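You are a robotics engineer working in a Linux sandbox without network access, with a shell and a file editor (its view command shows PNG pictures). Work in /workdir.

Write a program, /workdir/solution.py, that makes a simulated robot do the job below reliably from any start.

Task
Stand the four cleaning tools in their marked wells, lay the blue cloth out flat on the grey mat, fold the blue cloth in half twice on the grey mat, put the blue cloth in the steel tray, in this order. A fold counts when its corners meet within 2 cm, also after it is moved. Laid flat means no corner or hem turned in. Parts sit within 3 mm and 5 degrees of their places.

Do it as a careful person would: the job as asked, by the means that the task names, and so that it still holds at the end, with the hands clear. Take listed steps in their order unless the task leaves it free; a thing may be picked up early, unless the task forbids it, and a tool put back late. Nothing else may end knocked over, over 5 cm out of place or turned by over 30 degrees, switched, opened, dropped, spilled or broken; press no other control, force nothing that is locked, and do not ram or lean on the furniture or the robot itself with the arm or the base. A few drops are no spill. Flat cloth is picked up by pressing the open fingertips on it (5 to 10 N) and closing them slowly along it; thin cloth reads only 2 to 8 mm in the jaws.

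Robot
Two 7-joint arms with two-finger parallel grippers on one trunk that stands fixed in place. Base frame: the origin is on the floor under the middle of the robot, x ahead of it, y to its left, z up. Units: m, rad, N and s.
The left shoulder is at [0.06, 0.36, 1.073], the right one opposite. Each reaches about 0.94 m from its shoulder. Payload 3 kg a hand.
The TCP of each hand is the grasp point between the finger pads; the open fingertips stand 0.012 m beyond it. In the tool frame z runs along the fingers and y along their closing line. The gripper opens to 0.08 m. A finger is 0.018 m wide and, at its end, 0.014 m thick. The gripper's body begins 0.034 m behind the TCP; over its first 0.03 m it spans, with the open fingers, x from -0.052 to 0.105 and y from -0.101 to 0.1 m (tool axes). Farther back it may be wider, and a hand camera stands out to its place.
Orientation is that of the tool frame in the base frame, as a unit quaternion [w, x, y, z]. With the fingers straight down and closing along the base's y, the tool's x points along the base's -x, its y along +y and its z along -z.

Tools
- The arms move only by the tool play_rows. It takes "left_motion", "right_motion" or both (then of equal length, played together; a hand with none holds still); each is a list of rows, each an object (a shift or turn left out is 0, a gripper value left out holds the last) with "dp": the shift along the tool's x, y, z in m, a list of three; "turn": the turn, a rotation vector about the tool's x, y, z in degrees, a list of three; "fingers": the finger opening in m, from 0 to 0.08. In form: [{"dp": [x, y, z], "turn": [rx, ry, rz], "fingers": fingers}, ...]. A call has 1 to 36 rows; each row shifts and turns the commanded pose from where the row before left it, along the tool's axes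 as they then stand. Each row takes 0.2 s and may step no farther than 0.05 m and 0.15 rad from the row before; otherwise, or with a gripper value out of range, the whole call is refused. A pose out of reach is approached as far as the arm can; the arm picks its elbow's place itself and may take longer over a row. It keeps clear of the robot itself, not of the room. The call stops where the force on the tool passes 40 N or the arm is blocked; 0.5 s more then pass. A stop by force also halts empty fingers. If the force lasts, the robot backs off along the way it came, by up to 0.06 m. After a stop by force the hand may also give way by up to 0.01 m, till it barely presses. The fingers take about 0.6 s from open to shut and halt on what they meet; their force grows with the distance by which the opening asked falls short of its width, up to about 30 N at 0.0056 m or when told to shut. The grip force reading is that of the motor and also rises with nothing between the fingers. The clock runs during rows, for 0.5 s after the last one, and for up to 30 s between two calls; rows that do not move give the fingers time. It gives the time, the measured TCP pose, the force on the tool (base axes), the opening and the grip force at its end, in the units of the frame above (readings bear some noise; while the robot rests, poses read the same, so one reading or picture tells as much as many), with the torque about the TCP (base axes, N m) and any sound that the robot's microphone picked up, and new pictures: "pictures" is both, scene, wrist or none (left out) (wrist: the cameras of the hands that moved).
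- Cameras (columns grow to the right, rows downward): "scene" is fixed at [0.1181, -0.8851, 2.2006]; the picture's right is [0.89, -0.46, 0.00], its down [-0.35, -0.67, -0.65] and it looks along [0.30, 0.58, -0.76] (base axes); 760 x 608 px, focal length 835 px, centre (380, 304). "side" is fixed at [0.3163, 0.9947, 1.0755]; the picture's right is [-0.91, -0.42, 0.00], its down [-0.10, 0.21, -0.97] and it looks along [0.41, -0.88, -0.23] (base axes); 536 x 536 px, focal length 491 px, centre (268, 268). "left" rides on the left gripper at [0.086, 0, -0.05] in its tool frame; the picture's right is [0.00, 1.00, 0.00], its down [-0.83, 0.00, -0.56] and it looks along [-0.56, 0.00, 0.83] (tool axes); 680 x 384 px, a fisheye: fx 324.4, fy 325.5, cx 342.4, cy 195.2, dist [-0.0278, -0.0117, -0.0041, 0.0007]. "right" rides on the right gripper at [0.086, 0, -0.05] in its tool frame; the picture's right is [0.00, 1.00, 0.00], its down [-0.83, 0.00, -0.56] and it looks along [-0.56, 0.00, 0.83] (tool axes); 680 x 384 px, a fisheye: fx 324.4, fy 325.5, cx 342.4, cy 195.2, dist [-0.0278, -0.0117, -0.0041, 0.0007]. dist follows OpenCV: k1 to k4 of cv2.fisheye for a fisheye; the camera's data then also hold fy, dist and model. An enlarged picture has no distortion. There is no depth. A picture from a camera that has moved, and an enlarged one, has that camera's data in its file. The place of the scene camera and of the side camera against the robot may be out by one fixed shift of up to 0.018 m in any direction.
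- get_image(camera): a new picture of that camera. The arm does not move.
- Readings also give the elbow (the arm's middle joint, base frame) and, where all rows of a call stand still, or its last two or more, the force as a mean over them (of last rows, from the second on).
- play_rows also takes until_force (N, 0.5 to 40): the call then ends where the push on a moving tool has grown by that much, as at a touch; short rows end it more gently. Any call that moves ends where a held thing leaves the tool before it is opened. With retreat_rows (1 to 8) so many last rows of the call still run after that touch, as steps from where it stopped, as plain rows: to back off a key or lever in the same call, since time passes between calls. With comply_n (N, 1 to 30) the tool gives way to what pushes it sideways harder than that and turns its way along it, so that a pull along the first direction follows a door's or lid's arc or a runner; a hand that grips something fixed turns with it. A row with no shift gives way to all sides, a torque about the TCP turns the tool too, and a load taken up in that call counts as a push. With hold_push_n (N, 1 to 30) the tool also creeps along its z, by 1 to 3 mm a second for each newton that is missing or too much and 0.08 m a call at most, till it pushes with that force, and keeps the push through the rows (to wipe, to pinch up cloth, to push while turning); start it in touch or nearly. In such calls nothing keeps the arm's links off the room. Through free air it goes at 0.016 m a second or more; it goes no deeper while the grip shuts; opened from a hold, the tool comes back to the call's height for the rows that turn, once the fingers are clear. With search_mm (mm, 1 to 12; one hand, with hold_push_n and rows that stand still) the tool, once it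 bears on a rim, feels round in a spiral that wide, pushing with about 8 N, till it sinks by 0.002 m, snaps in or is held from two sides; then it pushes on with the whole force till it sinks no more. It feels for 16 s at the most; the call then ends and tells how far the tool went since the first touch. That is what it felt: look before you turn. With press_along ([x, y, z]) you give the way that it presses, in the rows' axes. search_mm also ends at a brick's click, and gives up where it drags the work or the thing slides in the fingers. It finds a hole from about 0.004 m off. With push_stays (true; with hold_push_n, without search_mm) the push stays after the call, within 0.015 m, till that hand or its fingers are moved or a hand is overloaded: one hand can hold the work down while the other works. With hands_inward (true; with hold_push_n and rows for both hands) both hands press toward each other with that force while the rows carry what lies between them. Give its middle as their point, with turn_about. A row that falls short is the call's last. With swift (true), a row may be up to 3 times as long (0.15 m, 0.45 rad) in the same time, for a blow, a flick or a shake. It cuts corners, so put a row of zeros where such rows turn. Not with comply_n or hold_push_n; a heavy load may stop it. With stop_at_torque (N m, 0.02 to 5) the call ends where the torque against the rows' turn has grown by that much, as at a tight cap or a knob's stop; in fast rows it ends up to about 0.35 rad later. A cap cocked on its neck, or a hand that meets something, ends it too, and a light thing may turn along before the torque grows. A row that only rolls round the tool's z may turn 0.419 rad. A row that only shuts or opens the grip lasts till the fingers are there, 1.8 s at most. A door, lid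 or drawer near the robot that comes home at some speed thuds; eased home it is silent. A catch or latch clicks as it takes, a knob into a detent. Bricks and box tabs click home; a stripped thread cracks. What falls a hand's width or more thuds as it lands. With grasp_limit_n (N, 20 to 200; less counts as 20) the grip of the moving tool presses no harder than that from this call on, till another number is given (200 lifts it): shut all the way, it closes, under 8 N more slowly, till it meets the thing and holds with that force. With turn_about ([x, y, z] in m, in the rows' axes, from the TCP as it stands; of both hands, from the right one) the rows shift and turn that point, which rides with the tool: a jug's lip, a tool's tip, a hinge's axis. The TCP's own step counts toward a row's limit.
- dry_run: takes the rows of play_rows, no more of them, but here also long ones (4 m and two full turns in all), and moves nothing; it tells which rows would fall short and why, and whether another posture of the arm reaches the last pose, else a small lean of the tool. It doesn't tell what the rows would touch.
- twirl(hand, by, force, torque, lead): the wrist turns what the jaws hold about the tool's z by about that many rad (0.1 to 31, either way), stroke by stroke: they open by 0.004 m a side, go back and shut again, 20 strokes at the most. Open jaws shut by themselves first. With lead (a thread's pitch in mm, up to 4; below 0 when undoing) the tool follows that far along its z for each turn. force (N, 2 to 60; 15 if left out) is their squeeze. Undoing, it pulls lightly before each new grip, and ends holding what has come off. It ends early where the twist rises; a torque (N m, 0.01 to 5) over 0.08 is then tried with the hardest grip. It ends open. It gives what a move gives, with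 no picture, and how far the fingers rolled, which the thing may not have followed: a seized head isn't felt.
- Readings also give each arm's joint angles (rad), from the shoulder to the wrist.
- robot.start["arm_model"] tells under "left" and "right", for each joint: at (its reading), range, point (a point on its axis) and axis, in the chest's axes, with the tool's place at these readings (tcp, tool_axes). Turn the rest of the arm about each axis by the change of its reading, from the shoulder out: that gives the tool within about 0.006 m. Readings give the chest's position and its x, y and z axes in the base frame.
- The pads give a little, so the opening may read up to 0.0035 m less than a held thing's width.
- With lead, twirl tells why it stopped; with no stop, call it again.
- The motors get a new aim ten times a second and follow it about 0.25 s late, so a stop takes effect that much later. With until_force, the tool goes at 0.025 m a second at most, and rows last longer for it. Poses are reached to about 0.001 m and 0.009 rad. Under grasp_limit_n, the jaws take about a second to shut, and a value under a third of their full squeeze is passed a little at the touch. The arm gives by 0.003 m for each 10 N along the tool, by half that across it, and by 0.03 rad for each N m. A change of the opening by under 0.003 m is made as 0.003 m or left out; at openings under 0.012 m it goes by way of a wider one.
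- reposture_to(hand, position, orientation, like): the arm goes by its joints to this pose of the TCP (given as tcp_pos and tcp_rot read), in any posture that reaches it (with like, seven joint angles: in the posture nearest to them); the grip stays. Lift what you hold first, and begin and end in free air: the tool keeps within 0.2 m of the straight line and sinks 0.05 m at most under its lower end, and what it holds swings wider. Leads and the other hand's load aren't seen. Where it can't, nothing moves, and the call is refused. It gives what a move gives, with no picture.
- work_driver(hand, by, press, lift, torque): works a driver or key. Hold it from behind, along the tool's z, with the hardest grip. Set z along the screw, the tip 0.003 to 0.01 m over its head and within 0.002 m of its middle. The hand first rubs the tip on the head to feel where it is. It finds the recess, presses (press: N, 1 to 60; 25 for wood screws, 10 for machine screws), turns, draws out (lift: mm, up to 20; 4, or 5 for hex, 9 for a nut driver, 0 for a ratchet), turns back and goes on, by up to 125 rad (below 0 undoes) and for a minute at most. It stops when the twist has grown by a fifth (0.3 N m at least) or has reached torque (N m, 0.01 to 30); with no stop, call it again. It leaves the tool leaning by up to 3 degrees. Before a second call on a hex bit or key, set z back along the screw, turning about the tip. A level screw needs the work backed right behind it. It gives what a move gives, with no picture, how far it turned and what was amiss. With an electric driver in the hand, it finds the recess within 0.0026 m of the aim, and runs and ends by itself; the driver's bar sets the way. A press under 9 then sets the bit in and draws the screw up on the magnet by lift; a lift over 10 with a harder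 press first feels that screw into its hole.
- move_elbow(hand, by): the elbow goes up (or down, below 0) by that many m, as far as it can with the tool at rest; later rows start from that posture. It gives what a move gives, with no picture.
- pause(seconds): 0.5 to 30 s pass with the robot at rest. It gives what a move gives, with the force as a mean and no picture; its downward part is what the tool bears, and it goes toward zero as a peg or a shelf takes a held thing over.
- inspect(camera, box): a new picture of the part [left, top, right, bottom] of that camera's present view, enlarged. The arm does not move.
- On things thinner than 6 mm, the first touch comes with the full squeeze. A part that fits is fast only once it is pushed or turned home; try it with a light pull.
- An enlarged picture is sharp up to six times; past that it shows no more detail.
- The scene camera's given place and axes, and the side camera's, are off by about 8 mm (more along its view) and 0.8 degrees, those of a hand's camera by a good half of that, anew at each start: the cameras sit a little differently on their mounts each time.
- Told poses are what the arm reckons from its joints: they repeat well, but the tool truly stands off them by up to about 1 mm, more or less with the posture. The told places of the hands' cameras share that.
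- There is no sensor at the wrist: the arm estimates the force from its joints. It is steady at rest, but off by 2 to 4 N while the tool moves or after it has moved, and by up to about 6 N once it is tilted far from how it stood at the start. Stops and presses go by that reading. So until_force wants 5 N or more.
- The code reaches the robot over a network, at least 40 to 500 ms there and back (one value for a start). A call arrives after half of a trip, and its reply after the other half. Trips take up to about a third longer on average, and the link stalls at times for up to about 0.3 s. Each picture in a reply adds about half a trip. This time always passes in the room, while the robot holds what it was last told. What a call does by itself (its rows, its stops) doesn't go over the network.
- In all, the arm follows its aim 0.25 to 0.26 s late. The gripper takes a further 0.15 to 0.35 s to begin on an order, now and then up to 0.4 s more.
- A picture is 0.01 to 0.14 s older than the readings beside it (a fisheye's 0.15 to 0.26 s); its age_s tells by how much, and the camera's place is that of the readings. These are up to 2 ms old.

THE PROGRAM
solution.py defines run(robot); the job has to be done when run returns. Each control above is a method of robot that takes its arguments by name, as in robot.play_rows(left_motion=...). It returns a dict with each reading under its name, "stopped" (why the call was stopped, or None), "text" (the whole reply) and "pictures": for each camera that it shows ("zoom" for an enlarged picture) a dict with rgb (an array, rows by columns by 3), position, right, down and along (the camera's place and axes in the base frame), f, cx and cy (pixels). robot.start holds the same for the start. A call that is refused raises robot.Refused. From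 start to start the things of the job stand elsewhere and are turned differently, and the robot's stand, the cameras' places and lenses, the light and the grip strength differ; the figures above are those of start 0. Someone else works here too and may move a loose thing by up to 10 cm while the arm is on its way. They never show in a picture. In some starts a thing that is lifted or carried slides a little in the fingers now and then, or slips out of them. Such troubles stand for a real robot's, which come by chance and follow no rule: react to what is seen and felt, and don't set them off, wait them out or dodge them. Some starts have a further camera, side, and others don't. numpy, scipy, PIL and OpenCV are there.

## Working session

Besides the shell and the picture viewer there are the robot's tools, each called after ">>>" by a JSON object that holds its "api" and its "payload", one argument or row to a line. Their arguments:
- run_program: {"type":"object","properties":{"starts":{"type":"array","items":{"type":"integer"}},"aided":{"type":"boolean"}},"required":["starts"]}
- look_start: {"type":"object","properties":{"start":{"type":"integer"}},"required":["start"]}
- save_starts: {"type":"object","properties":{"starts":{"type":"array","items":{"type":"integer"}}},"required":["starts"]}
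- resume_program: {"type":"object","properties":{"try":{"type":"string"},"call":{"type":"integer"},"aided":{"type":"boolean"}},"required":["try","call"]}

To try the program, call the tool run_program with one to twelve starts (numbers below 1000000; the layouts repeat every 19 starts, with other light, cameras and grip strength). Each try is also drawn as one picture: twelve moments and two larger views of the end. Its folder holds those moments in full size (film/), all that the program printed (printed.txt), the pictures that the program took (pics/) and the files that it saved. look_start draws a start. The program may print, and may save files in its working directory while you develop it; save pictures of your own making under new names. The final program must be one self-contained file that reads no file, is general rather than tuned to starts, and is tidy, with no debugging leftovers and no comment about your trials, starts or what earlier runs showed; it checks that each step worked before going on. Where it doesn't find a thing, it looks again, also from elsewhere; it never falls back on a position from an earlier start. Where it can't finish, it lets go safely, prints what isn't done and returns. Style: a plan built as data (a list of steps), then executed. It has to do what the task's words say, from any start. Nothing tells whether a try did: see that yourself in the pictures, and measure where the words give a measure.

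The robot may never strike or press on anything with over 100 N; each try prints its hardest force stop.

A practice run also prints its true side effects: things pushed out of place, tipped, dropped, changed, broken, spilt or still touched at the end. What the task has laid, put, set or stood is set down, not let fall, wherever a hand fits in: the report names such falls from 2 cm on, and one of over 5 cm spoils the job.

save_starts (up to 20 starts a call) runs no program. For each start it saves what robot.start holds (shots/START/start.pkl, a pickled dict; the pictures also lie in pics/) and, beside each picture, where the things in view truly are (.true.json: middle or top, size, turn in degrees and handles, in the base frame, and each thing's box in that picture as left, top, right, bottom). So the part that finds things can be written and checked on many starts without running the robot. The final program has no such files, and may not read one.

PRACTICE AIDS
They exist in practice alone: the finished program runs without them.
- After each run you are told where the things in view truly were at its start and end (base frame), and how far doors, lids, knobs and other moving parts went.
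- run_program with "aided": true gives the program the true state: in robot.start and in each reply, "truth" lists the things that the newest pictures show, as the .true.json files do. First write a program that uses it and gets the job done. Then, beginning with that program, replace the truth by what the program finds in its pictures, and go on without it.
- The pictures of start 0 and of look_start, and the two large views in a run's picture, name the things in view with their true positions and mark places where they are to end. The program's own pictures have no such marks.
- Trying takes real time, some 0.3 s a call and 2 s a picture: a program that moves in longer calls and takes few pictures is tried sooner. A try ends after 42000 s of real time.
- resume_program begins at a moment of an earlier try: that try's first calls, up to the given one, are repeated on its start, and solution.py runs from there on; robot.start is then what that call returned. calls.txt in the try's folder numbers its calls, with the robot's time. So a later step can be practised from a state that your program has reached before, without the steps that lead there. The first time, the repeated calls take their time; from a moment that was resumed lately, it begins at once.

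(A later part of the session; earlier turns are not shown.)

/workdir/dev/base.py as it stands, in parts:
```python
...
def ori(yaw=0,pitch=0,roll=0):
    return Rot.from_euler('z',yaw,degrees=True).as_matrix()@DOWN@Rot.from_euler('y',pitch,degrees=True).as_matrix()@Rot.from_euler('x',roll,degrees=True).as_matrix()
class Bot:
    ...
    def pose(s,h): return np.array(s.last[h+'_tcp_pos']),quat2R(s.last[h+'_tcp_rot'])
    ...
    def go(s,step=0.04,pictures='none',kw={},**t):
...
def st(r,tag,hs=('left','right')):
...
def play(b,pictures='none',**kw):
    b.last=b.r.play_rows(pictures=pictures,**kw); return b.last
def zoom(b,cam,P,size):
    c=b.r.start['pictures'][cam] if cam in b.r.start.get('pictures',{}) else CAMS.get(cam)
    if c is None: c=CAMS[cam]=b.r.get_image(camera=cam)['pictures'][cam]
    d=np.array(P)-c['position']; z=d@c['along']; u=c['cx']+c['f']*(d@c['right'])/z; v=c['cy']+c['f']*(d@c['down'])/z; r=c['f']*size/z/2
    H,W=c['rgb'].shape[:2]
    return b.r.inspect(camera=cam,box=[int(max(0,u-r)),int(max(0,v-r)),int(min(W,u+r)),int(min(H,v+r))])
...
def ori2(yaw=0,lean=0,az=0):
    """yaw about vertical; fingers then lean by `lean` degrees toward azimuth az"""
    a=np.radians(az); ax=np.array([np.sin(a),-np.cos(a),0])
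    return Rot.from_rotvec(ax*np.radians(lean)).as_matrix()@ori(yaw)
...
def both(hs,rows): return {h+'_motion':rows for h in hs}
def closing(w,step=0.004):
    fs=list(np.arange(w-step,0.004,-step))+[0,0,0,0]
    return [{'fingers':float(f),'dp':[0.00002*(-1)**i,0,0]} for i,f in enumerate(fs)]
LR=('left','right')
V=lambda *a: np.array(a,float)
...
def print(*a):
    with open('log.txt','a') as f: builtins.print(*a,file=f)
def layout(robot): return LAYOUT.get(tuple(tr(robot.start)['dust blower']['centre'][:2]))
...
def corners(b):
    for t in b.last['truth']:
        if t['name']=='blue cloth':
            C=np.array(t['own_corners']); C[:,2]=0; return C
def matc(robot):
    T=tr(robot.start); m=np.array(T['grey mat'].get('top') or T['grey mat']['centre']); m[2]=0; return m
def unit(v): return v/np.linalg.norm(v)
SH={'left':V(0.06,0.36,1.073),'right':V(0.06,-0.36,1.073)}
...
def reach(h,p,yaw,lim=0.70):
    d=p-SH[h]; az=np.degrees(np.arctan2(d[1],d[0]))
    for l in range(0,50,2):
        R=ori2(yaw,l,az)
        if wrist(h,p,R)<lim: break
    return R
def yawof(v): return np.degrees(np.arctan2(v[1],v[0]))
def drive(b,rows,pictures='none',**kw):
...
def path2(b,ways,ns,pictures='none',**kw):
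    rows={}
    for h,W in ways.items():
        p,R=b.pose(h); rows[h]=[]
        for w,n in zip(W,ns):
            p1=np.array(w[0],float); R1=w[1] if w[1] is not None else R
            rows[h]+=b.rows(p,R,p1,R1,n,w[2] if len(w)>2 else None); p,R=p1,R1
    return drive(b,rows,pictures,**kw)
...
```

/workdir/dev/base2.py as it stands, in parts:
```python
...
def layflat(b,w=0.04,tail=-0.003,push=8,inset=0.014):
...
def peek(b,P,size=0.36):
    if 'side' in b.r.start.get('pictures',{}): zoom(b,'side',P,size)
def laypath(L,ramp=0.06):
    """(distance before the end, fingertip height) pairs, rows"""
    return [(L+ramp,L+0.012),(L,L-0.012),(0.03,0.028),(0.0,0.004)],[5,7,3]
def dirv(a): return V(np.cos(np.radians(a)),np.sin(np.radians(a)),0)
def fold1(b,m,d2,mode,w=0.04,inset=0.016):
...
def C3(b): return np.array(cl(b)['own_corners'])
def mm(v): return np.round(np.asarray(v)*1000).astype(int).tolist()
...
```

```bash
cd /workdir; for d in runs/013_start*; do echo $d; grep -hE "^(SCOOP|CENTRE|GAPS)" $d/log.txt | cut -c1-150; done
```

```text
runs/013_start0
GAPS FOLD1 01 (4, 7) 32 (7, 7) max 278 278 z [0.743, 0.748, 0.749, 0.748] open 0.52 top 0.758 [[0.547, 0.234, 0.751], [0.684, -0.004, 0.748], [0.801, 
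SCOOP (0.016, 0.04, -0.005, 0.5, 8, 0) o 0.002 0.002 moved [18, 33] zrel [-61, -11] gap 87 after [-1, 17] z [2, 2]
SCOOP (0.04, 0.04, -0.005, 0.5, 8, 2.5) o 0.0051 0.0047 moved [26, 24] zrel [-7, -3] gap 9 after [8, 4] z [2, 4]
CENTRE (0.04, 16) F 15.8 o 0.007 moved bot [14, -18] top [13, -21] z bot [14, 17] top [37, 46]
runs/013_start1
GAPS FOLD1 01 (4, 4) 32 (6, 6) max 276 276 z [0.747, 0.747, 0.748, 0.748] open 0.52 top 0.757 [[0.496, 0.287, 0.751], [0.634, 0.046, 0.747], [0.75, 0.
SCOOP (0.016, 0.04, -0.005, 0, 8, 0) o 0.0023 0.0023 moved [-13, 14] zrel [-62, -12] gap 88 after [-16, 7] z [2, 2]
SCOOP (0.04, 0.04, -0.005, 0, 8, 2.5) o 0.0041 0.0041 moved [4, 5] zrel [-7, 2] gap 11 after [-7, -9] z [3, 6]
CENTRE (0.04, 25) F 23.9 o 0.0021 moved bot [7, -10] top [5, -22] z bot [5, 6] top [13, 8]
runs/013_start10
GAPS FOLD1 01 (4, 4) 32 (7, 7) max 277 277 z [0.747, 0.747, 0.75, 0.749] open 0.52 top 0.757 [[0.546, 0.137, 0.752], [0.684, -0.103, 0.748], [0.8, -0.
SCOOP (0.04, 0.05, -0.005, 0, 8, 0) o 0.0044 0.0024 moved [6, 2] zrel [-12, -15] gap 19 after [-11, -13] z [0, 0]
SCOOP (0.016, 0.05, -0.005, 0, 8, 2) o 0.0024 0.0024 moved [20, 7] zrel [6, 13] gap 34 after [-19, -17] z [10, 12]
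CENTRE (0.075, 8) F 8.1 o 0.0072 moved bot [25, -24] top [40, -23] z bot [0, 11] top [18, 21]
runs/013_start13
GAPS FOLD1 01 (5, 5) 32 (6, 7) max 281 281 z [0.748, 0.749, 0.749, 0.747] open 0.52 top 0.758 [[0.547, 0.136, 0.75], [0.685, -0.1, 0.75], [0.802, -0.0
SCOOP (0.04, 0.04, -0.005, 0.5, 16, 2.5) o 0.0 0.0 moved [27, 26] zrel [-59, -56] gap 9 after [15, 27] z [4, 6]
SCOOP (0.016, 0.04, -0.005, 0.5, 16, 2.5) o 0.0083 0.0081 moved [30, 34] zrel [-6, -10] gap 5 after [23, 23] z [8, 8]
CENTRE (0.05, 16) F 16.2 o 0.0052 moved bot [19, -7] top [13, -10] z bot [5, 9] top [28, 47]
runs/013_start16
GAPS FOLD1 01 (56, 57) 32 (74, 74) max 320 320 z [0.755, 0.743, 0.743, 0.752] open 0.56 top 0.764 [[0.49, 0.155, 0.756], [0.622, -0.087, 0.751], [0.75
SCOOP (0.03, 0.026, -0.004, 0.5, 8, 3) o 0.0007 0.0 moved [1, 17] zrel [-52, -59] gap 54 after [0, 0] z [5, 0]
SCOOP (0.03, 0.034, -0.004, 0.5, 8, 3) o 0.0031 0.0027 moved [31, -6] zrel [11, -68] gap 105 after [11, -6] z [21, 0]
CENTRE (0.034, 20) F 20.4 o 0.0051 moved bot [5, -6] top [12, -13] z bot [8, 8] top [0, 25]
runs/013_start2
GAPS FOLD1 01 (4, 4) 32 (14, 14) max 278 278 z [0.747, 0.746, 0.756, 0.754] open 0.52 top 0.757 [[0.546, 0.137, 0.752], [0.684, -0.104, 0.749], [0.8, 
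SCOOP (0.016, 0.03, -0.005, 0.5, 8, 2.5) o 0.0 0.0 moved [-1, -1] zrel [-66, -66] gap 4 after [1, 0] z [3, 3]
SCOOP (0.04, 0.03, -0.005, 0.5, 8, 0) o 0.002 0.0019 moved [16, 10] zrel [8, 19] gap 13 after [9, 5] z [12, 15]
CENTRE (0.04, 4) F 4.6 o 0.0019 moved bot [2, -2] top [16, -12] z bot [5, 13] top [18, 15]
runs/013_start3
GAPS FOLD1 01 (4, 4) 32 (17, 18) max 275 275 z [0.743, 0.745, 0.761, 0.759] open 0.52 top 0.761 [[0.547, 0.236, 0.752], [0.685, -0.004, 0.748], [0.803
SCOOP (0.016, 0.04, -0.005, 0.5, 8, 2.5) o 0.0023 0.0023 moved [30, 34] zrel [-5, -10] gap 5 after [14, 8] z [7, 0]
SCOOP (0.04, 0.04, -0.005, 0.5, 8, 0) o 0.004 0.0036 moved [15, 17] zrel [-8, 9] gap 23 after [6, 6] z [1, 0]
CENTRE (0.06, 8) F 8.4 o 0.0083 moved bot [24, -23] top [23, -33] z bot [29, 23] top [35, 44]
runs/013_start5
GAPS FOLD1 01 (1, 2) 32 (6, 6) max 277 277 z [0.746, 0.747, 0.749, 0.748] open 0.52 top 0.757 [[0.395, 0.187, 0.751], [0.532, -0.055, 0.75], [0.649, 0
SCOOP (0.016, 0.04, -0.005, 0, 16, 0) o 0.0069 0.003 moved [1, 11] zrel [-24, -6] gap 20 after [-26, 3] z [0, 1]
SCOOP (0.04, 0.04, -0.005, 0.5, 16, 0) o 0.0086 0.0036 moved [24, 28] zrel [-7, 3] gap 11 after [13, 10] z [3, 10]
CENTRE (0.06, 16) F 16.3 o 0.0092 moved bot [25, -31] top [21, -34] z bot [28, 21] top [44, 42]
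runs/013_start6
GAPS FOLD1 01 (4, 4) 32 (7, 7) max 277 277 z [0.749, 0.75, 0.748, 0.747] open 0.52 top 0.758 [[0.597, 0.185, 0.75], [0.732, -0.054, 0.748], [0.849, 0.
SCOOP (0.016, 0.05, -0.005, 0.5, 8, 2) o 0.018 0.018 moved [0, 0] zrel [-53, -52] gap 4 after [0, 0] z [6, 7]
SCOOP (0.04, 0.05, -0.005, 0.5, 8, 0) o 0.0221 0.0221 moved [0, 0] zrel [-170, -169] gap 7 after [0, 0] z [4, 5]
CENTRE (0.05, 25) F 25.0 o 0.0082 moved bot [17, -25] top [18, -25] z bot [12, 10] top [17, 17]
runs/013_start7
GAPS FOLD1 01 (5, 5) 32 (11, 12) max 275 276 z [0.743, 0.743, 0.754, 0.756] open 0.52 top 0.758 [[0.445, 0.136, 0.751], [0.585, -0.104, 0.751], [0.701
SCOOP (0.04, 0.04, -0.005, 0.5, 8, 2.5) o 0.0033 0.003 moved [16, 14] zrel [-20, -2] gap 25 after [34, 9] z [0, 4]
SCOOP (0.016, 0.04, -0.005, 0.5, 8, 0) o 0.0084 0.0033 moved [32, 32] zrel [-14, 3] gap 17 after [8, 1] z [0, 12]
CENTRE (0.04, 25) F 25.0 o 0.0036 moved bot [12, -14] top [17, -21] z bot [0, 1] top [7, 8]
runs/013_start8
GAPS FOLD1 01 (4, 5) 32 (5, 5) max 278 278 z [0.747, 0.75, 0.749, 0.748] open 0.52 top 0.757 [[0.444, 0.136, 0.75], [0.584, -0.103, 0.75], [0.7, -0.04
SCOOP (0.04, 0.03, -0.005, 0.5, 8, 2.5) o 0.0018 0.0018 moved [8, 6] zrel [-66, -16] gap 71 after [-3, -2] z [0, 0]
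SCOOP (0.016, 0.03, -0.005, 0.5, 8, 0) o 0.0042 0.0027 moved [25, 24] zrel [-7, -1] gap 16 after [13, 10] z [6, 11]
CENTRE (0.04, 16) F 16.2 o 0.003 moved bot [12, -21] top [15, -25] z bot [13, 28] top [13, 24]
runs/013_start9
GAPS FOLD1 01 (4, 5) 32 (15, 15) max 278 278 z [0.743, 0.745, 0.753, 0.755] open 0.52 top 0.756 [[0.497, 0.235, 0.752], [0.634, -0.003, 0.746], [0.753
SCOOP (0.04, 0.04, -0.005, 0.5, 5, 4) o 0.0021 0.0021 moved [22, 18] zrel [-66, 8] gap 96 after [8, 2] z [3, 9]
SCOOP (0.016, 0.04, -0.005, 0.5, 5, 4) o 0.0018 0.0018 moved [36, 33] zrel [-8, 4] gap 18 after [23, 17] z [5, 8]
CENTRE (0.05, 4) F 3.7 o 0.0024 moved bot [22, -22] top [27, -33] z bot [31, 33] top [34, 36]
```

```bash
cd /workdir; cat dev/m.py dev/zm.py dev/sumr.py dev/crop.py; cat runs/013_start3/calls.txt | cut -c1-150 | sed -n 28,75p
```

```text
import sys,cv2,numpy as np
# usage: m.py out cols width files...
out,cols,w=sys.argv[1],int(sys.argv[2]),int(sys.argv[3]); ims=[]
for f in sys.argv[4:]:
    im=cv2.imread(f); im=cv2.resize(im,(w,int(im.shape[0]*w/im.shape[1])),interpolation=cv2.INTER_AREA if w<im.shape[1] else cv2.INTER_CUBIC)
    cv2.putText(im,'/'.join(f.split('/')[-3:]).replace('pics/','').replace('.png','').replace('.jpg','').replace('runs/',''),(3,14),0,0.45,(0,255,255),1); ims.append(im)
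rows=[]
for k in range(0,len(ims),cols):
    g=ims[k:k+cols]; h=max(i.shape[0] for i in g); r=np.zeros((h,w*cols,3),np.uint8)
    for j,i in enumerate(g): r[:i.shape[0],j*w:(j+1)*w]=i
    rows.append(r)
cv2.imwrite(out,np.vstack(rows))
import glob,sys,cv2,numpy as np
run,n,w=sys.argv[1],int(sys.argv[2]),int(sys.argv[3]); rows=[]
for d in sorted(glob.glob(f'/workdir/runs/{run}_start*'),key=lambda s:int(s.split('start')[-1])):
    ims=[cv2.resize(cv2.imread(f),(w,w),interpolation=cv2.INTER_AREA) for f in sorted(glob.glob(d+'/pics/*zoom.png'))[-n:]]
    ims+=[np.zeros((w,w,3),np.uint8)]*(n-len(ims)); r=np.hstack(ims); cv2.putText(r,d.split('start')[-1],(3,18),0,0.7,(0,255,255),2); rows.append(r)
if len(rows)%2: rows.append(rows[0]*0)
cv2.imwrite('/tmp/a.png',np.vstack([np.hstack(rows[k:k+2]) for k in range(0,len(rows),2)]))
import sys,glob,re
for d in sorted(glob.glob(f'/workdir/runs/{sys.argv[1]}_start*'),key=lambda s:int(s.split('start')[-1])):
    out=[d.split('start')[-1]+':']
    for l in open(d+'/log.txt'):
        if l.startswith('var'): out.append(l.strip()[4:].replace(' ',''))
        if l.startswith('PINCH'): out.append('P'+l.split()[1]+'/'+','.join(str(round(float(x)*1e4)) for x in re.findall(r"': ([0-9.]+)",l)))
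        if l.startswith('GAPS'):
            m=re.match(r"GAPS (\S+) 01 \((\d+), (\d+)\) 32 \((\d+), (\d+)\) max (\d+) (\d+).*open (\S+) top (\S+)",l); g=m.groups()
            out.append(f"| {g[0]} {g[2]},{g[4]}"+(f" max {g[5]}/{g[6]}" if g[0]!='FOLD1' else '')+f" t{g[8][2:]} |")
        if 'STOP' in l: out.append('!')
        if 'out of reach' in l: out.append('R')
    print(' '.join(out))
import sys,cv2,numpy as np
out,cols=sys.argv[1],int(sys.argv[2]); ims=[]
for f in sys.argv[3:]:
    im=cv2.imread(f)[200:384,220:460]; im=cv2.resize(im,None,fx=1.9,fy=1.9,interpolation=cv2.INTER_CUBIC); im=(255*(im/255.)**0.7).astype(np.uint8)
    cv2.putText(im,'/'.join(f.split('/')[-3:]).replace('pics/','').replace('.png',''),(3,14),0,0.45,(0,255,255),1); ims.append(im)
while len(ims)%cols: ims.append(ims[0]*0)
cv2.imwrite(out,np.vstack([np.hstack(ims[k:k+cols]) for k in range(0,len(ims),cols)]))
28 75.0 s play_rows
29 76.0 s play_rows
30 77.2 s play_rows
31 78.6 s play_rows
32 81.6 s play_rows
33 83.9 s play_rows
34 84.0 s inspect
35 85.7 s play_rows
36 87.1 s play_rows
37 88.9 s play_rows
38 91.2 s play_rows
39 92.2 s play_rows
40 93.4 s play_rows
41 94.8 s play_rows
42 97.8 s play_rows
43 99.3 s play_rows
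44 99.4 s inspect
45 101.1 s play_rows
46 102.3 s play_rows
47 104.1 s play_rows
48 105.6 s play_rows
49 107.4 s play_rows
50 108.6 s play_rows
51 110.0 s play_rows
52 120.2 s play_rows
53 122.1 s play_rows
54 122.2 s inspect
```

```bash
cd /workdir; cat > dev/base3.py <<'EOF'
def rel(b,tag,u,v,o):
    C=C3(b); print('REL',tag,'u',mm((C-o)@u),'v',mm((C-o)@v),'z',mm(C[:,2]-0.743),'max',round(1000*max(np.linalg.norm(C[i]-C[j]) for i in range(4) for j in range(i))))
def cpinch(b,G,w,push,step=0.004,pics='wrist'):
    hs=list(G)
    b.go(**{h:(G[h][0]+0.785*Z,G[h][1],w) for h in hs})
    b.go(**{h:(G[h][0]+0.759*Z,G[h][1],w) for h in hs},step=0.01)
    for k in range(4):
        play(b,**both(hs,[{}]*4),hold_push_n=push)
        if min(b.last[h+'_force'][2] for h in hs)>push-2: break
    st(drive(b,{h:closing(w,step) for h in hs},pics,hold_push_n=push),'cclose',hs)
def fold2c(b,m,w,push,il=0.016,ir=0.012,step=0.004,leans=(8,2),wr=None):
    C=corners(b); A=(C[0]+C[1])/2; B=(C[2]+C[3])/2; v=unit(B-A); u=np.array([v[1],-v[0],0]); d2=yawof(u); H=(A+B)/2
    P={'right':(H-(0.136-ir)*u,ori2(d2,leans[0],d2)),'left':(H-il*u,ori2(d2-180,leans[1],d2+180))}
    b.go(right=(P['right'][0]+0.88*Z-0.06*u-0.05*Y,P['right'][1]),left=(P['left'][0]+0.88*Z+0.12*Y,P['left'][1]))
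    st(b.go(**{h:(P[h][0]+0.82*Z,P[h][1],w) for h in LR},pictures='wrist'),'over')
    rel(b,'before',u,v,H)
    cpinch(b,P,w,push,step); rel(b,'closed',u,v,H)
    Lh=0.138-w/2
    st(path2(b,{h:[(P[h][0]+0.79*Z,None),(P[h][0]+(0.757+Lh+0.025)*Z,None)] for h in LR},[3,6],'wrist'),'hang2'); rel(b,'hang',u,v,H); peek(b,H-0.069*u+0.82*Z,0.3)
    Q=m+V(-0.03,-0.04,0); E=Q-(0.069-w/2)*v; g=np.linalg.norm(P['left'][0]-P['right'][0])/2
    pts,ns=laypath(Lh,0.05)
    W={h:[(E+s*g*u+back*v+(0.757+hh)*Z,P[h][1]) for back,hh in pts] for h,s in(('right',-1),('left',1))}
    st(path2(b,W,[6]+ns,'wrist'),'laid2'); rel(b,'laid',u,v,Q)
    return Q,u,v
def carry(b,m,Q,u,v,mode,regrip):
    h='right'; T=m+V(0.145,-0.325,0)
    p,R=b.pose(h)
    hs=LR if regrip else ['left']
    drive(b,{k:[{'fingers':0.03}] for k in hs})
    path2(b,{k:[(b.pose(k)[0]+0.06*Z,None)] for k in hs},[4])
    b.go(left=(Q+V(-0.08,0.12,0.93),ori(-90)),pictures='wrist'); rel(b,'free',u,v,Q); peek(b,Q+0.76*Z,0.25)
    if regrip:
        b.go(right=(p-0.002*Z,R,0.03),step=0.015); drive(b,{h:[{'fingers':0.015},{'fingers':0.0}]},'wrist'); st(b.last,'regrip',[h]); rel(b,'regrip',u,v,Q)
    d2=yawof(u); p0=p*V(1,1,0); a0=yawof(p0-Q); r=np.linalg.norm(p0-Q)
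    far=np.linalg.norm((T-SH[h])[:2]); a1=-60 if far<0.72 else -80 if far<0.8 else -100
    P1=T+r*dirv(a1); W=[]
    if mode=='drag':
        c1=p0+0.08*dirv(a0+25); c2=P1-0.17*dirv(a1-10); c=Q.copy(); N=22
        for t in np.linspace(0,1,N+1)[1:]:
            q=(1-t)**3*p0+3*t*(1-t)**2*c1+3*t*t*(1-t)*c2+t**3*P1; c=q-r*unit(q-c); a=yawof(q-c)
            z=0.762+0.05*min(1,t/0.2,(1-t)/0.2); W.append((q+z*Z,reach(h,q+z*Z,d2+a-a0,0.708)))
        st(path2(b,{h:W[:13]},[1]*13,'wrist'),'mid',[h]); peek(b,W[12][0]-0.04*Z,0.35)
        st(path2(b,{h:W[13:]},[1]*9,'wrist'),'in',[h])
    else:
        Lh=0.165; yaw=d2+a1-a0
        st(path2(b,{h:[(p0+0.80*Z-0.01*dirv(a0),None),(p0+(0.757+Lh+0.05)*Z-0.1*dirv(a0),ori(d2))]},[3,7],'wrist'),'hang3',[h]); rel(b,'hang3',u,v,b.pose(h)[0]); peek(b,b.pose(h)[0]-0.08*Z,0.3)
        for back,hh in [(Lh+0.03,Lh+0.04),(Lh+0.02,Lh+0.005),(Lh-0.01,Lh-0.015),(0.03,0.028),(0,0.005)]:
            q=P1-back*dirv(a1)+(0.758+hh)*Z; W.append((q,reach(h,q,yaw,0.708)))
        st(path2(b,{h:W},[10,2,3,8,3],'wrist'),'in',[h])
    rel(b,'in',X,Y,T)
    drive(b,{h:[{'fingers':0.025}]}); path2(b,{h:[(b.pose(h)[0]+0.05*Z,None),(T+V(-0.1,0,0.95),ori(0,0,0) if 0 else None)]},[3,5],'wrist'); rel(b,'TRAY',X,Y,T); zoom(b,'scene',T+0.75*Z,0.3)
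EOF
cat dev/base.py dev/base2.py dev/base3.py > solution.py; cat >> solution.py <<'EOF'
def run(robot):
    b=Bot(robot); L=layout(robot); m=matc(robot)
    var={0:(.05,8,.016,.004,'drag',0),1:(.06,8,.016,.004,'hang',0),2:(.06,16,.016,.004,'drag',0),3:(.05,4,.016,.004,'hang',0),5:(.07,8,.016,.004,'drag',1),
         14:(.06,4,.016,.004,'hang',1),7:(.05,16,.016,.004,'drag',1),8:(.06,25,.016,.004,'hang',1),9:(.055,12,.016,.012,'drag',0),
         11:(.06,8,.016,.003,'drag',1),12:(.06,8,.008,.004,'drag',0),15:(.06,8,.028,.004,'hang',0)}[L]; print('var',var)
    if not layflat(b): return
    if not fold1(b,m,50,'pivot'): return
    w,push,il,step,mode,regrip=var
    Q,u,v=fold2c(b,m,w,push,il,0.012,step,(8,2) if il<0.02 else (12,4))
    carry(b,m,Q,u,v,mode,regrip)
EOF
python -c "import ast;ast.parse(open('solution.py').read())"
```

```text
(no output)
```

>>> {"api": "run_program", "payload": {
  "starts": [0,1,2,3,5,14,7,8,9,11,12,15],
  "aided": true
}}

```text
start 0: the program crashed; ended at 98 s after 45 calls; force stops 1, the hardest at 56 N; side effects: none; picture: runs/014_start0/film.png
truly, at the start (base frame, m): dust blower middle [0.562, 0.526, 0.797], turned 94.0 degrees; dropper bottle middle [0.863, 0.533, 0.785], turned 16.0 degrees; swab tube middle [0.635, 0.5, 0.789], turned -106.0 degrees; lens brush middle [0.76, 0.489, 0.791], turned -67.0 degrees; blue cloth middle [0.635, -0.203, 0.746], its own corners [[0.568, -0.313, 0.741], [0.723, -0.351, 0.741], [0.626, -0.121, 0.749], [0.561, -0.05, 0.741]], 51% lying open; grey mat top [0.718, 0.165, 0.742], turned -90.0 degrees; steel tray top [0.863, -0.16, 0.744], turned -90.0 degrees
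truly, at the end (base frame, m): dust blower middle [0.562, 0.526, 0.797], turned 94.0 degrees; dropper bottle middle [0.863, 0.533, 0.785], turned 16.0 degrees; swab tube middle [0.635, 0.5, 0.789], turned -106.0 degrees; lens brush middle [0.76, 0.489, 0.791], turned -67.0 degrees; blue cloth middle [0.877, 0.192, 0.751], its own corners [[0.897, 0.048, 0.743], [0.928, 0.06, 0.741], [0.891, 0.329, 0.743], [0.865, 0.319, 0.742]], 33% lying open; grey mat top [0.718, 0.165, 0.742], turned -90.0 degrees; steel tray top [0.863, -0.16, 0.744], turned -90.0 degrees; leaflet middle [1.055, 0.297, 0.873], turned -89.0 degrees; steel tray middle [0.863, -0.16, 0.752], turned -90.0 degrees
Traceback (most recent call last):
  File "solution.py", line 334, in run
    carry(b,m,Q,u,v,mode,regrip)
    ~~~~~^^^^^^^^^^^^^^^^^^^^^^^
  File "solution.py", line 315, in carry
    st(path2(b,{h:W[:13]},[1]*13,'wrist'),'mid',[h]); peek(b,W[12][0]-0.04*Z,0.35)
       ~~~~~^^^^^^^^^^^^^^^^^^^^^^^^^^^^^
  File "solution.py", line 122, in path2
    return drive(b,rows,pictures,**kw)
  File "solution.py", line 102, in drive
    r=play(b,pictures if k+36>=N else 'none',**{h+'_motion':x[k:k+36] for h,x in rows.items()},**kw)
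  File "solution.py", line 42, in play
    b.last=b.r.play_rows(pictures=pictures,**kw); return b.last
           ~~~~~~~~~~~~~^^^^^^^^^^^^^^^^^^^^^^^^
Refused: row 1 steps farther than a row can; nothing moved

start 1: the program ran to its end; ended at 121 s after 45 calls; force stops 1, the hardest at 40 N; side effects: none; picture: runs/014_start1/film.png
truly, at the start (base frame, m): dust blower middle [0.792, 0.562, 0.797], turned 124.0 degrees; dropper bottle middle [0.695, 0.59, 0.785], turned -121.0 degrees; swab tube middle [0.73, 0.542, 0.789], turned -91.0 degrees; lens brush middle [0.694, 0.522, 0.791], turned -84.0 degrees; blue cloth middle [0.565, -0.153, 0.746], its own corners [[0.492, -0.26, 0.741], [0.644, -0.306, 0.741], [0.561, -0.072, 0.749], [0.501, 0.004, 0.741]], 51% lying open; grey mat top [0.668, 0.215, 0.742], turned -90.0 degrees; steel tray top [0.813, -0.11, 0.744], turned -90.0 degrees; steel tray middle [0.813, -0.11, 0.752], turned -90.0 degrees
truly, at the end (base frame, m): dust blower middle [0.792, 0.562, 0.797], turned 124.0 degrees; dropper bottle middle [0.695, 0.59, 0.785], turned -121.0 degrees; swab tube middle [0.73, 0.542, 0.789], turned -91.0 degrees; lens brush middle [0.694, 0.522, 0.791], turned -84.0 degrees; blue cloth middle [0.822, -0.098, 0.752], its own corners [[0.812, -0.009, 0.763], [0.821, -0.009, 0.753], [0.78, -0.014, 0.745], [0.767, -0.03, 0.745]], 27% lying open; grey mat top [0.668, 0.215, 0.742], turned -90.0 degrees; steel tray top [0.813, -0.11, 0.744], turned -90.0 degrees; steel tray middle [0.813, -0.11, 0.752], turned -90.0 degrees; leaflet middle [0.982, 0.278, 0.873], turned -82.0 degrees

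start 2: the program crashed; ended at 114 s after 41 calls; force stops 0; side effects: ck cloth is still touched; picture: runs/014_start2/film.png
truly, at the start (base frame, m): dust blower middle [0.591, 0.404, 0.797], turned 59.0 degrees; dropper bottle middle [0.826, 0.402, 0.785], turned -64.0 degrees; swab tube middle [0.75, 0.365, 0.789], turned -91.0 degrees; lens brush middle [0.688, 0.413, 0.791], turned -91.0 degrees; blue cloth middle [0.591, -0.299, 0.746], its own corners [[0.503, -0.394, 0.741], [0.647, -0.462, 0.741], [0.598, -0.218, 0.75], [0.55, -0.134, 0.741]], 50% lying open; grey mat top [0.718, 0.065, 0.742], turned -90.0 degrees; steel tray top [0.863, -0.26, 0.744], turned -90.0 degrees
truly, at the end (base frame, m): dust blower middle [0.591, 0.404, 0.797], turned 59.0 degrees; dropper bottle middle [0.826, 0.402, 0.785], turned -64.0 degrees; swab tube middle [0.75, 0.365, 0.789], turned -91.0 degrees; lens brush middle [0.688, 0.413, 0.791], turned -91.0 degrees; blue cloth middle [0.689, 0.021, 0.749], its own corners [[0.694, 0.101, 0.743], [0.69, 0.094, 0.743], [0.678, 0.121, 0.743], [0.662, 0.042, 0.742]], 26% lying open; grey mat top [0.718, 0.065, 0.742], turned -90.0 degrees; steel tray top [0.863, -0.26, 0.744], turned -90.0 degrees; steel tray middle [0.863, -0.26, 0.752], turned -90.0 degrees; leaflet middle [1.011, 0.232, 0.873], turned -88.0 degrees
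Traceback (most recent call last):
  File "solution.py", line 334, in run
    carry(b,m,Q,u,v,mode,regrip)
    ~~~~~^^^^^^^^^^^^^^^^^^^^^^^
  File "solution.py", line 315, in carry
    st(path2(b,{h:W[:13]},[1]*13,'wrist'),'mid',[h]); peek(b,W[12][0]-0.04*Z,0.35)
       ~~~~~^^^^^^^^^^^^^^^^^^^^^^^^^^^^^
  File "solution.py", line 122, in path2
    return drive(b,rows,pictures,**kw)
  File "solution.py", line 102, in drive
    r=play(b,pictures if k+36>=N else 'none',**{h+'_motion':x[k:k+36] for h,x in rows.items()},**kw)
  File "solution.py", line 42, in play
    b.last=b.r.play_rows(pictures=pictures,**kw); return b.last
           ~~~~~~~~~~~~~^^^^^^^^^^^^^^^^^^^^^^^^
Refused: row 1 steps farther than a row can; nothing moved

start 3: the program crashed; ended at 98 s after 45 calls; force stops 1, the hardest at 40 N; side effects: none; picture: runs/014_start3/film.png
truly, at the start (base frame, m): dust blower middle [0.575, 0.518, 0.797], turned 129.0 degrees; dropper bottle middle [0.842, 0.517, 0.785], turned 152.0 degrees; swab tube middle [0.763, 0.512, 0.789], turned -84.0 degrees; lens brush middle [0.635, 0.493, 0.791], turned -96.0 degrees; blue cloth middle [0.601, -0.191, 0.746], its own corners [[0.514, -0.286, 0.741], [0.659, -0.353, 0.741], [0.609, -0.109, 0.749], [0.559, -0.026, 0.741]], 51% lying open; grey mat top [0.718, 0.165, 0.742], turned -90.0 degrees; steel tray top [0.863, -0.16, 0.744], turned -90.0 degrees; steel tray middle [0.863, -0.16, 0.752], turned -90.0 degrees
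truly, at the end (base frame, m): dust blower middle [0.575, 0.518, 0.797], turned 129.0 degrees; dropper bottle middle [0.842, 0.517, 0.785], turned 152.0 degrees; swab tube middle [0.763, 0.512, 0.789], turned -84.0 degrees; lens brush middle [0.635, 0.493, 0.791], turned -96.0 degrees; blue cloth middle [0.884, 0.133, 0.754], its own corners [[0.902, -0.006, 0.743], [0.948, 0.016, 0.741], [0.866, 0.268, 0.744], [0.862, 0.261, 0.743]], 27% lying open; grey mat top [0.718, 0.165, 0.742], turned -90.0 degrees; steel tray top [0.863, -0.16, 0.744], turned -90.0 degrees; leaflet middle [1.028, 0.242, 0.873], turned -82.0 degrees; steel tray middle [0.863, -0.16, 0.752], turned -90.0 degrees
Traceback (most recent call last):
  File "solution.py", line 334, in run
    carry(b,m,Q,u,v,mode,regrip)
    ~~~~~^^^^^^^^^^^^^^^^^^^^^^^
  File "solution.py", line 322, in carry
    st(path2(b,{h:W},[10,2,3,8,3],'wrist'),'in',[h])
       ~~~~~^^^^^^^^^^^^^^^^^^^^^^^^^^^^^^
  File "solution.py", line 122, in path2
    return drive(b,rows,pictures,**kw)
  File "solution.py", line 102, in drive
    r=play(b,pictures if k+36>=N else 'none',**{h+'_motion':x[k:k+36] for h,x in rows.items()},**kw)
  File "solution.py", line 42, in play
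    b.last=b.r.play_rows(pictures=pictures,**kw); return b.last
           ~~~~~~~~~~~~~^^^^^^^^^^^^^^^^^^^^^^^^
Refused: row 1 steps farther than a row can; nothing moved

start 5: the program crashed; ended at 114 s after 43 calls; force stops 0; side effects: ck cloth is still touched; picture: runs/014_start5/film.png
truly, at the start (base frame, m): dust blower middle [0.397, 0.436, 0.797], turned -87.0 degrees; dropper bottle middle [0.774, 0.473, 0.785], turned 68.0 degrees; swab tube middle [0.562, 0.49, 0.789], turned -58.0 degrees; lens brush middle [0.464, 0.42, 0.791], turned -97.0 degrees; blue cloth middle [0.434, -0.216, 0.746], its own corners [[0.363, -0.328, 0.741], [0.521, -0.365, 0.741], [0.426, -0.135, 0.749], [0.362, -0.062, 0.741]], 51% lying open; grey mat top [0.568, 0.115, 0.742], turned -90.0 degrees; steel tray top [0.713, -0.21, 0.744], turned -90.0 degrees; steel tray middle [0.713, -0.21, 0.752], turned -90.0 degrees
truly, at the end (base frame, m): dust blower middle [0.397, 0.436, 0.797], turned -87.0 degrees; dropper bottle middle [0.774, 0.473, 0.785], turned 68.0 degrees; swab tube middle [0.562, 0.49, 0.789], turned -58.0 degrees; lens brush middle [0.464, 0.42, 0.791], turned -97.0 degrees; blue cloth middle [0.544, 0.081, 0.747], its own corners [[0.536, 0.173, 0.743], [0.546, 0.167, 0.743], [0.52, 0.173, 0.748], [0.499, 0.159, 0.745]], 28% lying open; grey mat top [0.568, 0.115, 0.742], turned -90.0 degrees; steel tray top [0.713, -0.21, 0.744], turned -90.0 degrees; steel tray middle [0.713, -0.21, 0.752], turned -90.0 degrees; leaflet middle [0.918, 0.24, 0.873], turned -92.0 degrees
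Traceback (most recent call last):
  File "solution.py", line 334, in run
    carry(b,m,Q,u,v,mode,regrip)
    ~~~~~^^^^^^^^^^^^^^^^^^^^^^^
  File "solution.py", line 315, in carry
    st(path2(b,{h:W[:13]},[1]*13,'wrist'),'mid',[h]); peek(b,W[12][0]-0.04*Z,0.35)
       ~~~~~^^^^^^^^^^^^^^^^^^^^^^^^^^^^^
  File "solution.py", line 122, in path2
    return drive(b,rows,pictures,**kw)
  File "solution.py", line 102, in drive
    r=play(b,pictures if k+36>=N else 'none',**{h+'_motion':x[k:k+36] for h,x in rows.items()},**kw)
  File "solution.py", line 42, in play
    b.last=b.r.play_rows(pictures=pictures,**kw); return b.last
           ~~~~~~~~~~~~~^^^^^^^^^^^^^^^^^^^^^^^^
Refused: row 1 steps farther than a row can; nothing moved

start 14: the program ran to its end; ended at 130 s after 47 calls; force stops 1, the hardest at 43 N; side effects: none; picture: runs/014_start14/film.png
truly, at the start (base frame, m): dust blower middle [0.789, 0.495, 0.797], turned -8.0 degrees; dropper bottle middle [0.702, 0.55, 0.785], turned 155.0 degrees; swab tube middle [0.646, 0.509, 0.789], turned -107.0 degrees; lens brush middle [0.524, 0.487, 0.791], turned -70.0 degrees; blue cloth middle [0.539, -0.182, 0.746], its own corners [[0.468, -0.293, 0.741], [0.624, -0.333, 0.741], [0.533, -0.1, 0.749], [0.469, -0.028, 0.741]], 51% lying open; grey mat top [0.618, 0.165, 0.742], turned -90.0 degrees; steel tray top [0.763, -0.16, 0.744], turned -90.0 degrees; thumb nut middle [0.618, 0.698, 0.746], turned 90.0 degrees; thumb nut middle [0.688, 0.698, 0.746], turned 90.0 degrees; steel tray middle [0.763, -0.16, 0.752], turned -90.0 degrees; thumb nut middle [0.758, 0.698, 0.746], turned 90.0 degrees
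truly, at the end (base frame, m): dust blower middle [0.789, 0.495, 0.797], turned -8.0 degrees; dropper bottle middle [0.702, 0.55, 0.785], turned 155.0 degrees; swab tube middle [0.646, 0.509, 0.789], turned -107.0 degrees; lens brush middle [0.524, 0.487, 0.791], turned -70.0 degrees; blue cloth middle [0.77, -0.162, 0.754], its own corners [[0.743, -0.075, 0.745], [0.799, -0.068, 0.746], [0.708, -0.089, 0.768], [0.733, -0.109, 0.759]], 26% lying open; grey mat top [0.618, 0.165, 0.742], turned -90.0 degrees; steel tray top [0.763, -0.16, 0.744], turned -90.0 degrees; steel tray middle [0.763, -0.16, 0.752], turned -90.0 degrees; leaflet middle [0.921, 0.233, 0.873], turned -88.0 degrees

start 7: the program crashed; ended at 114 s after 42 calls; force stops 0; side effects: ck cloth is still touched; picture: runs/014_start7/film.png
truly, at the start (base frame, m): dust blower middle [0.524, 0.376, 0.797], turned -86.0 degrees; dropper bottle middle [0.614, 0.437, 0.785], turned 36.0 degrees; swab tube middle [0.744, 0.397, 0.789], turned -72.0 degrees; lens brush middle [0.681, 0.405, 0.791], turned -58.0 degrees; blue cloth middle [0.537, -0.288, 0.746], its own corners [[0.483, -0.405, 0.741], [0.641, -0.425, 0.741], [0.52, -0.208, 0.749], [0.447, -0.144, 0.741]], 51% lying open; grey mat top [0.618, 0.065, 0.742], turned -90.0 degrees; steel tray top [0.763, -0.26, 0.744], turned -90.0 degrees; steel tray middle [0.763, -0.26, 0.752], turned -90.0 degrees
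truly, at the end (base frame, m): dust blower middle [0.524, 0.376, 0.797], turned -86.0 degrees; dropper bottle middle [0.614, 0.437, 0.785], turned 36.0 degrees; swab tube middle [0.744, 0.397, 0.789], turned -72.0 degrees; lens brush middle [0.681, 0.405, 0.791], turned -58.0 degrees; blue cloth middle [0.595, 0.036, 0.746], its own corners [[0.594, 0.124, 0.744], [0.595, 0.122, 0.743], [0.609, 0.13, 0.744], [0.596, 0.125, 0.747]], 28% lying open; grey mat top [0.618, 0.065, 0.742], turned -90.0 degrees; steel tray top [0.763, -0.26, 0.744], turned -90.0 degrees; steel tray middle [0.763, -0.26, 0.752], turned -90.0 degrees; leaflet middle [0.941, 0.214, 0.873], turned -82.0 degrees
Traceback (most recent call last):
  File "solution.py", line 334, in run
    carry(b,m,Q,u,v,mode,regrip)
    ~~~~~^^^^^^^^^^^^^^^^^^^^^^^
  File "solution.py", line 315, in carry
    st(path2(b,{h:W[:13]},[1]*13,'wrist'),'mid',[h]); peek(b,W[12][0]-0.04*Z,0.35)
       ~~~~~^^^^^^^^^^^^^^^^^^^^^^^^^^^^^
  File "solution.py", line 122, in path2
    return drive(b,rows,pictures,**kw)
  File "solution.py", line 102, in drive
    r=play(b,pictures if k+36>=N else 'none',**{h+'_motion':x[k:k+36] for h,x in rows.items()},**kw)
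  File "solution.py", line 42, in play
    b.last=b.r.play_rows(pictures=pictures,**kw); return b.last
           ~~~~~~~~~~~~~^^^^^^^^^^^^^^^^^^^^^^^^
Refused: row 1 steps farther than a row can; nothing moved

start 8: the program ran to its end; ended at 120 s after 47 calls; force stops 1, the hardest at 42 N; side effects: none; picture: runs/014_start8/film.png
truly, at the start (base frame, m): dust blower middle [0.487, 0.431, 0.797], turned 128.0 degrees; dropper bottle middle [0.734, 0.407, 0.785], turned 43.0 degrees; swab tube middle [0.601, 0.435, 0.789], turned -103.0 degrees; lens brush middle [0.631, 0.381, 0.791], turned -92.0 degrees; blue cloth middle [0.497, -0.282, 0.746], its own corners [[0.449, -0.404, 0.741], [0.609, -0.413, 0.741], [0.475, -0.204, 0.749], [0.398, -0.144, 0.741]], 51% lying open; grey mat top [0.618, 0.065, 0.742], turned -90.0 degrees; steel tray top [0.763, -0.26, 0.744], turned -90.0 degrees; thumb nut middle [0.618, 0.598, 0.746], turned 90.0 degrees; steel tray middle [0.763, -0.26, 0.752], turned -90.0 degrees; thumb nut middle [0.688, 0.598, 0.746], turned 90.0 degrees; thumb nut middle [0.758, 0.598, 0.746], turned 90.0 degrees
truly, at the end (base frame, m): dust blower middle [0.487, 0.431, 0.797], turned 128.0 degrees; dropper bottle middle [0.734, 0.407, 0.785], turned 43.0 degrees; swab tube middle [0.601, 0.435, 0.789], turned -103.0 degrees; lens brush middle [0.631, 0.381, 0.791], turned -92.0 degrees; blue cloth middle [0.768, -0.247, 0.755], its own corners [[0.792, -0.161, 0.769], [0.818, -0.158, 0.756], [0.714, -0.19, 0.745], [0.734, -0.166, 0.753]], 24% lying open; grey mat top [0.618, 0.065, 0.742], turned -90.0 degrees; steel tray top [0.763, -0.26, 0.744], turned -90.0 degrees; steel tray middle [0.763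, -0.26, 0.752], turned -90.0 degrees

start 9: the program crashed; ended at 103 s after 41 calls; force stops 0; side effects: ck cloth is still touched; picture: runs/014_start9/film.png
truly, at the start (base frame, m): dust blower middle [0.561, 0.563, 0.797], turned -99.0 degrees; dropper bottle middle [0.784, 0.497, 0.785], turned -113.0 degrees; swab tube middle [0.84, 0.432, 0.789], turned -56.0 degrees; lens brush middle [0.601, 0.491, 0.791], turned -64.0 degrees; blue cloth middle [0.548, -0.184, 0.746], its own corners [[0.459, -0.277, 0.741], [0.601, -0.348, 0.741], [0.558, -0.103, 0.749], [0.511, -0.019, 0.741]], 51% lying open; grey mat top [0.668, 0.165, 0.742], turned -90.0 degrees; steel tray top [0.813, -0.16, 0.744], turned -90.0 degrees; steel tray middle [0.813, -0.16, 0.752], turned -90.0 degrees; thumb nut middle [0.668, 0.698, 0.746], turned 90.0 degrees
truly, at the end (base frame, m): dust blower middle [0.561, 0.563, 0.797], turned -99.0 degrees; dropper bottle middle [0.784, 0.497, 0.785], turned -113.0 degrees; swab tube middle [0.84, 0.432, 0.789], turned -56.0 degrees; lens brush middle [0.601, 0.491, 0.791], turned -64.0 degrees; blue cloth middle [0.642, 0.141, 0.749], its own corners [[0.654, 0.208, 0.743], [0.649, 0.217, 0.746], [0.647, 0.243, 0.744], [0.645, 0.202, 0.742]], 28% lying open; grey mat top [0.668, 0.165, 0.742], turned -90.0 degrees; steel tray top [0.813, -0.16, 0.744], turned -90.0 degrees; steel tray middle [0.813, -0.16, 0.752], turned -90.0 degrees; leaflet middle [1.007, 0.308, 0.873], turned -94.0 degrees
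Traceback (most recent call last):
  File "solution.py", line 334, in run
    carry(b,m,Q,u,v,mode,regrip)
    ~~~~~^^^^^^^^^^^^^^^^^^^^^^^
  File "solution.py", line 315, in carry
    st(path2(b,{h:W[:13]},[1]*13,'wrist'),'mid',[h]); peek(b,W[12][0]-0.04*Z,0.35)
       ~~~~~^^^^^^^^^^^^^^^^^^^^^^^^^^^^^
  File "solution.py", line 122, in path2
    return drive(b,rows,pictures,**kw)
  File "solution.py", line 102, in drive
    r=play(b,pictures if k+36>=N else 'none',**{h+'_motion':x[k:k+36] for h,x in rows.items()},**kw)
  File "solution.py", line 42, in play
    b.last=b.r.play_rows(pictures=pictures,**kw); return b.last
           ~~~~~~~~~~~~~^^^^^^^^^^^^^^^^^^^^^^^^
Refused: row 1 steps farther than a row can; nothing moved

start 11: the program crashed; ended at 113 s after 43 calls; force stops 0; side effects: ck cloth is still touched; picture: runs/014_start11/film.png
truly, at the start (base frame, m): dust blower middle [0.499, 0.408, 0.797], turned 115.0 degrees; dropper bottle middle [0.567, 0.418, 0.785], turned 75.0 degrees; swab tube middle [0.844, 0.401, 0.789], turned -60.0 degrees; lens brush middle [0.719, 0.486, 0.791], turned -106.0 degrees; blue cloth middle [0.551, -0.213, 0.746], its own corners [[0.476, -0.318, 0.741], [0.627, -0.367, 0.741], [0.552, -0.127, 0.746], [0.489, -0.054, 0.743]], 51% lying open; grey mat top [0.668, 0.115, 0.742], turned -90.0 degrees; steel tray top [0.813, -0.21, 0.744], turned -90.0 degrees; steel tray middle [0.813, -0.21, 0.752], turned -90.0 degrees; thumb nut middle [0.668, 0.648, 0.746], turned 90.0 degrees; thumb nut middle [0.738, 0.648, 0.746], turned 90.0 degrees
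truly, at the end (base frame, m): dust blower middle [0.499, 0.408, 0.797], turned 115.0 degrees; dropper bottle middle [0.567, 0.418, 0.785], turned 75.0 degrees; swab tube middle [0.844, 0.401, 0.789], turned -60.0 degrees; lens brush middle [0.719, 0.486, 0.791], turned -106.0 degrees; blue cloth middle [0.64, 0.087, 0.747], its own corners [[0.628, 0.167, 0.743], [0.637, 0.161, 0.743], [0.628, 0.187, 0.743], [0.627, 0.138, 0.742]], 28% lying open; grey mat top [0.668, 0.115, 0.742], turned -90.0 degrees; steel tray top [0.813, -0.21, 0.744], turned -90.0 degrees; steel tray middle [0.813, -0.21, 0.752], turned -90.0 degrees; leaflet middle [0.985, 0.222, 0.873], turned -93.0 degrees
Traceback (most recent call last):
  File "solution.py", line 334, in run
    carry(b,m,Q,u,v,mode,regrip)
    ~~~~~^^^^^^^^^^^^^^^^^^^^^^^
  File "solution.py", line 315, in carry
    st(path2(b,{h:W[:13]},[1]*13,'wrist'),'mid',[h]); peek(b,W[12][0]-0.04*Z,0.35)
       ~~~~~^^^^^^^^^^^^^^^^^^^^^^^^^^^^^
  File "solution.py", line 122, in path2
    return drive(b,rows,pictures,**kw)
  File "solution.py", line 102, in drive
    r=play(b,pictures if k+36>=N else 'none',**{h+'_motion':x[k:k+36] for h,x in rows.items()},**kw)
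  File "solution.py", line 42, in play
    b.last=b.r.play_rows(pictures=pictures,**kw); return b.last
           ~~~~~~~~~~~~~^^^^^^^^^^^^^^^^^^^^^^^^
Refused: row 1 steps farther than a row can; nothing moved

start 12: the program crashed; ended at 97 s after 42 calls; force stops 1, the hardest at 40 N; side effects: ck cloth is still touched; picture: runs/014_start12/film.png
truly, at the start (base frame, m): dust blower middle [0.453, 0.434, 0.797], turned -16.0 degrees; dropper bottle middle [0.854, 0.445, 0.785], turned -27.0 degrees; swab tube middle [0.583, 0.458, 0.789], turned -114.0 degrees; lens brush middle [0.531, 0.45, 0.791], turned -123.0 degrees; blue cloth middle [0.454, -0.252, 0.746], its own corners [[0.364, -0.344, 0.741], [0.505, -0.417, 0.741], [0.465, -0.172, 0.749], [0.418, -0.086, 0.741]], 51% lying open; grey mat top [0.568, 0.115, 0.742], turned -90.0 degrees; steel tray top [0.713, -0.21, 0.744], turned -90.0 degrees; steel tray middle [0.713, -0.21, 0.752], turned -90.0 degrees; thumb nut middle [0.568, 0.648, 0.746], turned 90.0 degrees; thumb nut middle [0.638, 0.648, 0.746], turned 90.0 degrees
truly, at the end (base frame, m): dust blower middle [0.453, 0.434, 0.797], turned -16.0 degrees; dropper bottle middle [0.854, 0.445, 0.785], turned -27.0 degrees; swab tube middle [0.583, 0.458, 0.789], turned -114.0 degrees; lens brush middle [0.531, 0.45, 0.791], turned -123.0 degrees; blue cloth middle [0.538, 0.087, 0.747], its own corners [[0.525, 0.171, 0.743], [0.525, 0.166, 0.743], [0.526, 0.187, 0.743], [0.505, 0.175, 0.748]], 27% lying open; grey mat top [0.568, 0.115, 0.742], turned -90.0 degrees; steel tray top [0.713, -0.21, 0.744], turned -90.0 degrees; steel tray middle [0.713, -0.21, 0.752], turned -90.0 degrees; leaflet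 middle [0.906, 0.178, 0.873], turned -85.0 degrees
Traceback (most recent call last):
  File "solution.py", line 334, in run
    carry(b,m,Q,u,v,mode,regrip)
    ~~~~~^^^^^^^^^^^^^^^^^^^^^^^
  File "solution.py", line 315, in carry
    st(path2(b,{h:W[:13]},[1]*13,'wrist'),'mid',[h]); peek(b,W[12][0]-0.04*Z,0.35)
       ~~~~~^^^^^^^^^^^^^^^^^^^^^^^^^^^^^
  File "solution.py", line 122, in path2
    return drive(b,rows,pictures,**kw)
  File "solution.py", line 102, in drive
    r=play(b,pictures if k+36>=N else 'none',**{h+'_motion':x[k:k+36] for h,x in rows.items()},**kw)
  File "solution.py", line 42, in play
    b.last=b.r.play_rows(pictures=pictures,**kw); return b.last
           ~~~~~~~~~~~~~^^^^^^^^^^^^^^^^^^^^^^^^
Refused: row 1 steps farther than a row can; nothing moved

start 15: the program ran to its end; ended at 124 s after 45 calls; force stops 1, the hardest at 45 N; side effects: none; picture: runs/014_start15/film.png
truly, at the start (base frame, m): dust blower middle [0.574, 0.466, 0.797], turned -129.0 degrees; dropper bottle middle [0.662, 0.485, 0.785], turned -38.0 degrees; swab tube middle [0.71, 0.428, 0.789], turned -74.0 degrees; lens brush middle [0.731, 0.468, 0.791], turned -92.0 degrees; blue cloth middle [0.546, -0.241, 0.746], its own corners [[0.464, -0.341, 0.741], [0.613, -0.4, 0.741], [0.55, -0.159, 0.749], [0.495, -0.079, 0.741]], 51% lying open; grey mat top [0.668, 0.115, 0.742], turned -90.0 degrees; steel tray top [0.813, -0.21, 0.744], turned -90.0 degrees; thumb nut middle [0.668, 0.648, 0.746], turned 90.0 degrees; thumb nut middle [0.738, 0.648, 0.746], turned 90.0 degrees; steel tray middle [0.813, -0.21, 0.752], turned -90.0 degrees
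truly, at the end (base frame, m): dust blower middle [0.574, 0.466, 0.797], turned -129.0 degrees; dropper bottle middle [0.662, 0.485, 0.785], turned -38.0 degrees; swab tube middle [0.71, 0.428, 0.789], turned -74.0 degrees; lens brush middle [0.731, 0.468, 0.791], turned -92.0 degrees; blue cloth middle [0.82, -0.2, 0.754], its own corners [[0.844, -0.114, 0.745], [0.891, -0.129, 0.747], [0.786, -0.117, 0.745], [0.813, -0.114, 0.754]], 27% lying open; grey mat top [0.668, 0.115, 0.742], turned -90.0 degrees; steel tray top [0.813, -0.21, 0.744], turned -90.0 degrees; steel tray middle [0.813, -0.21, 0.752], turned -90.0 degrees; leaflet middle [0.987, 0.228, 0.873], turned -84.0 degrees
```

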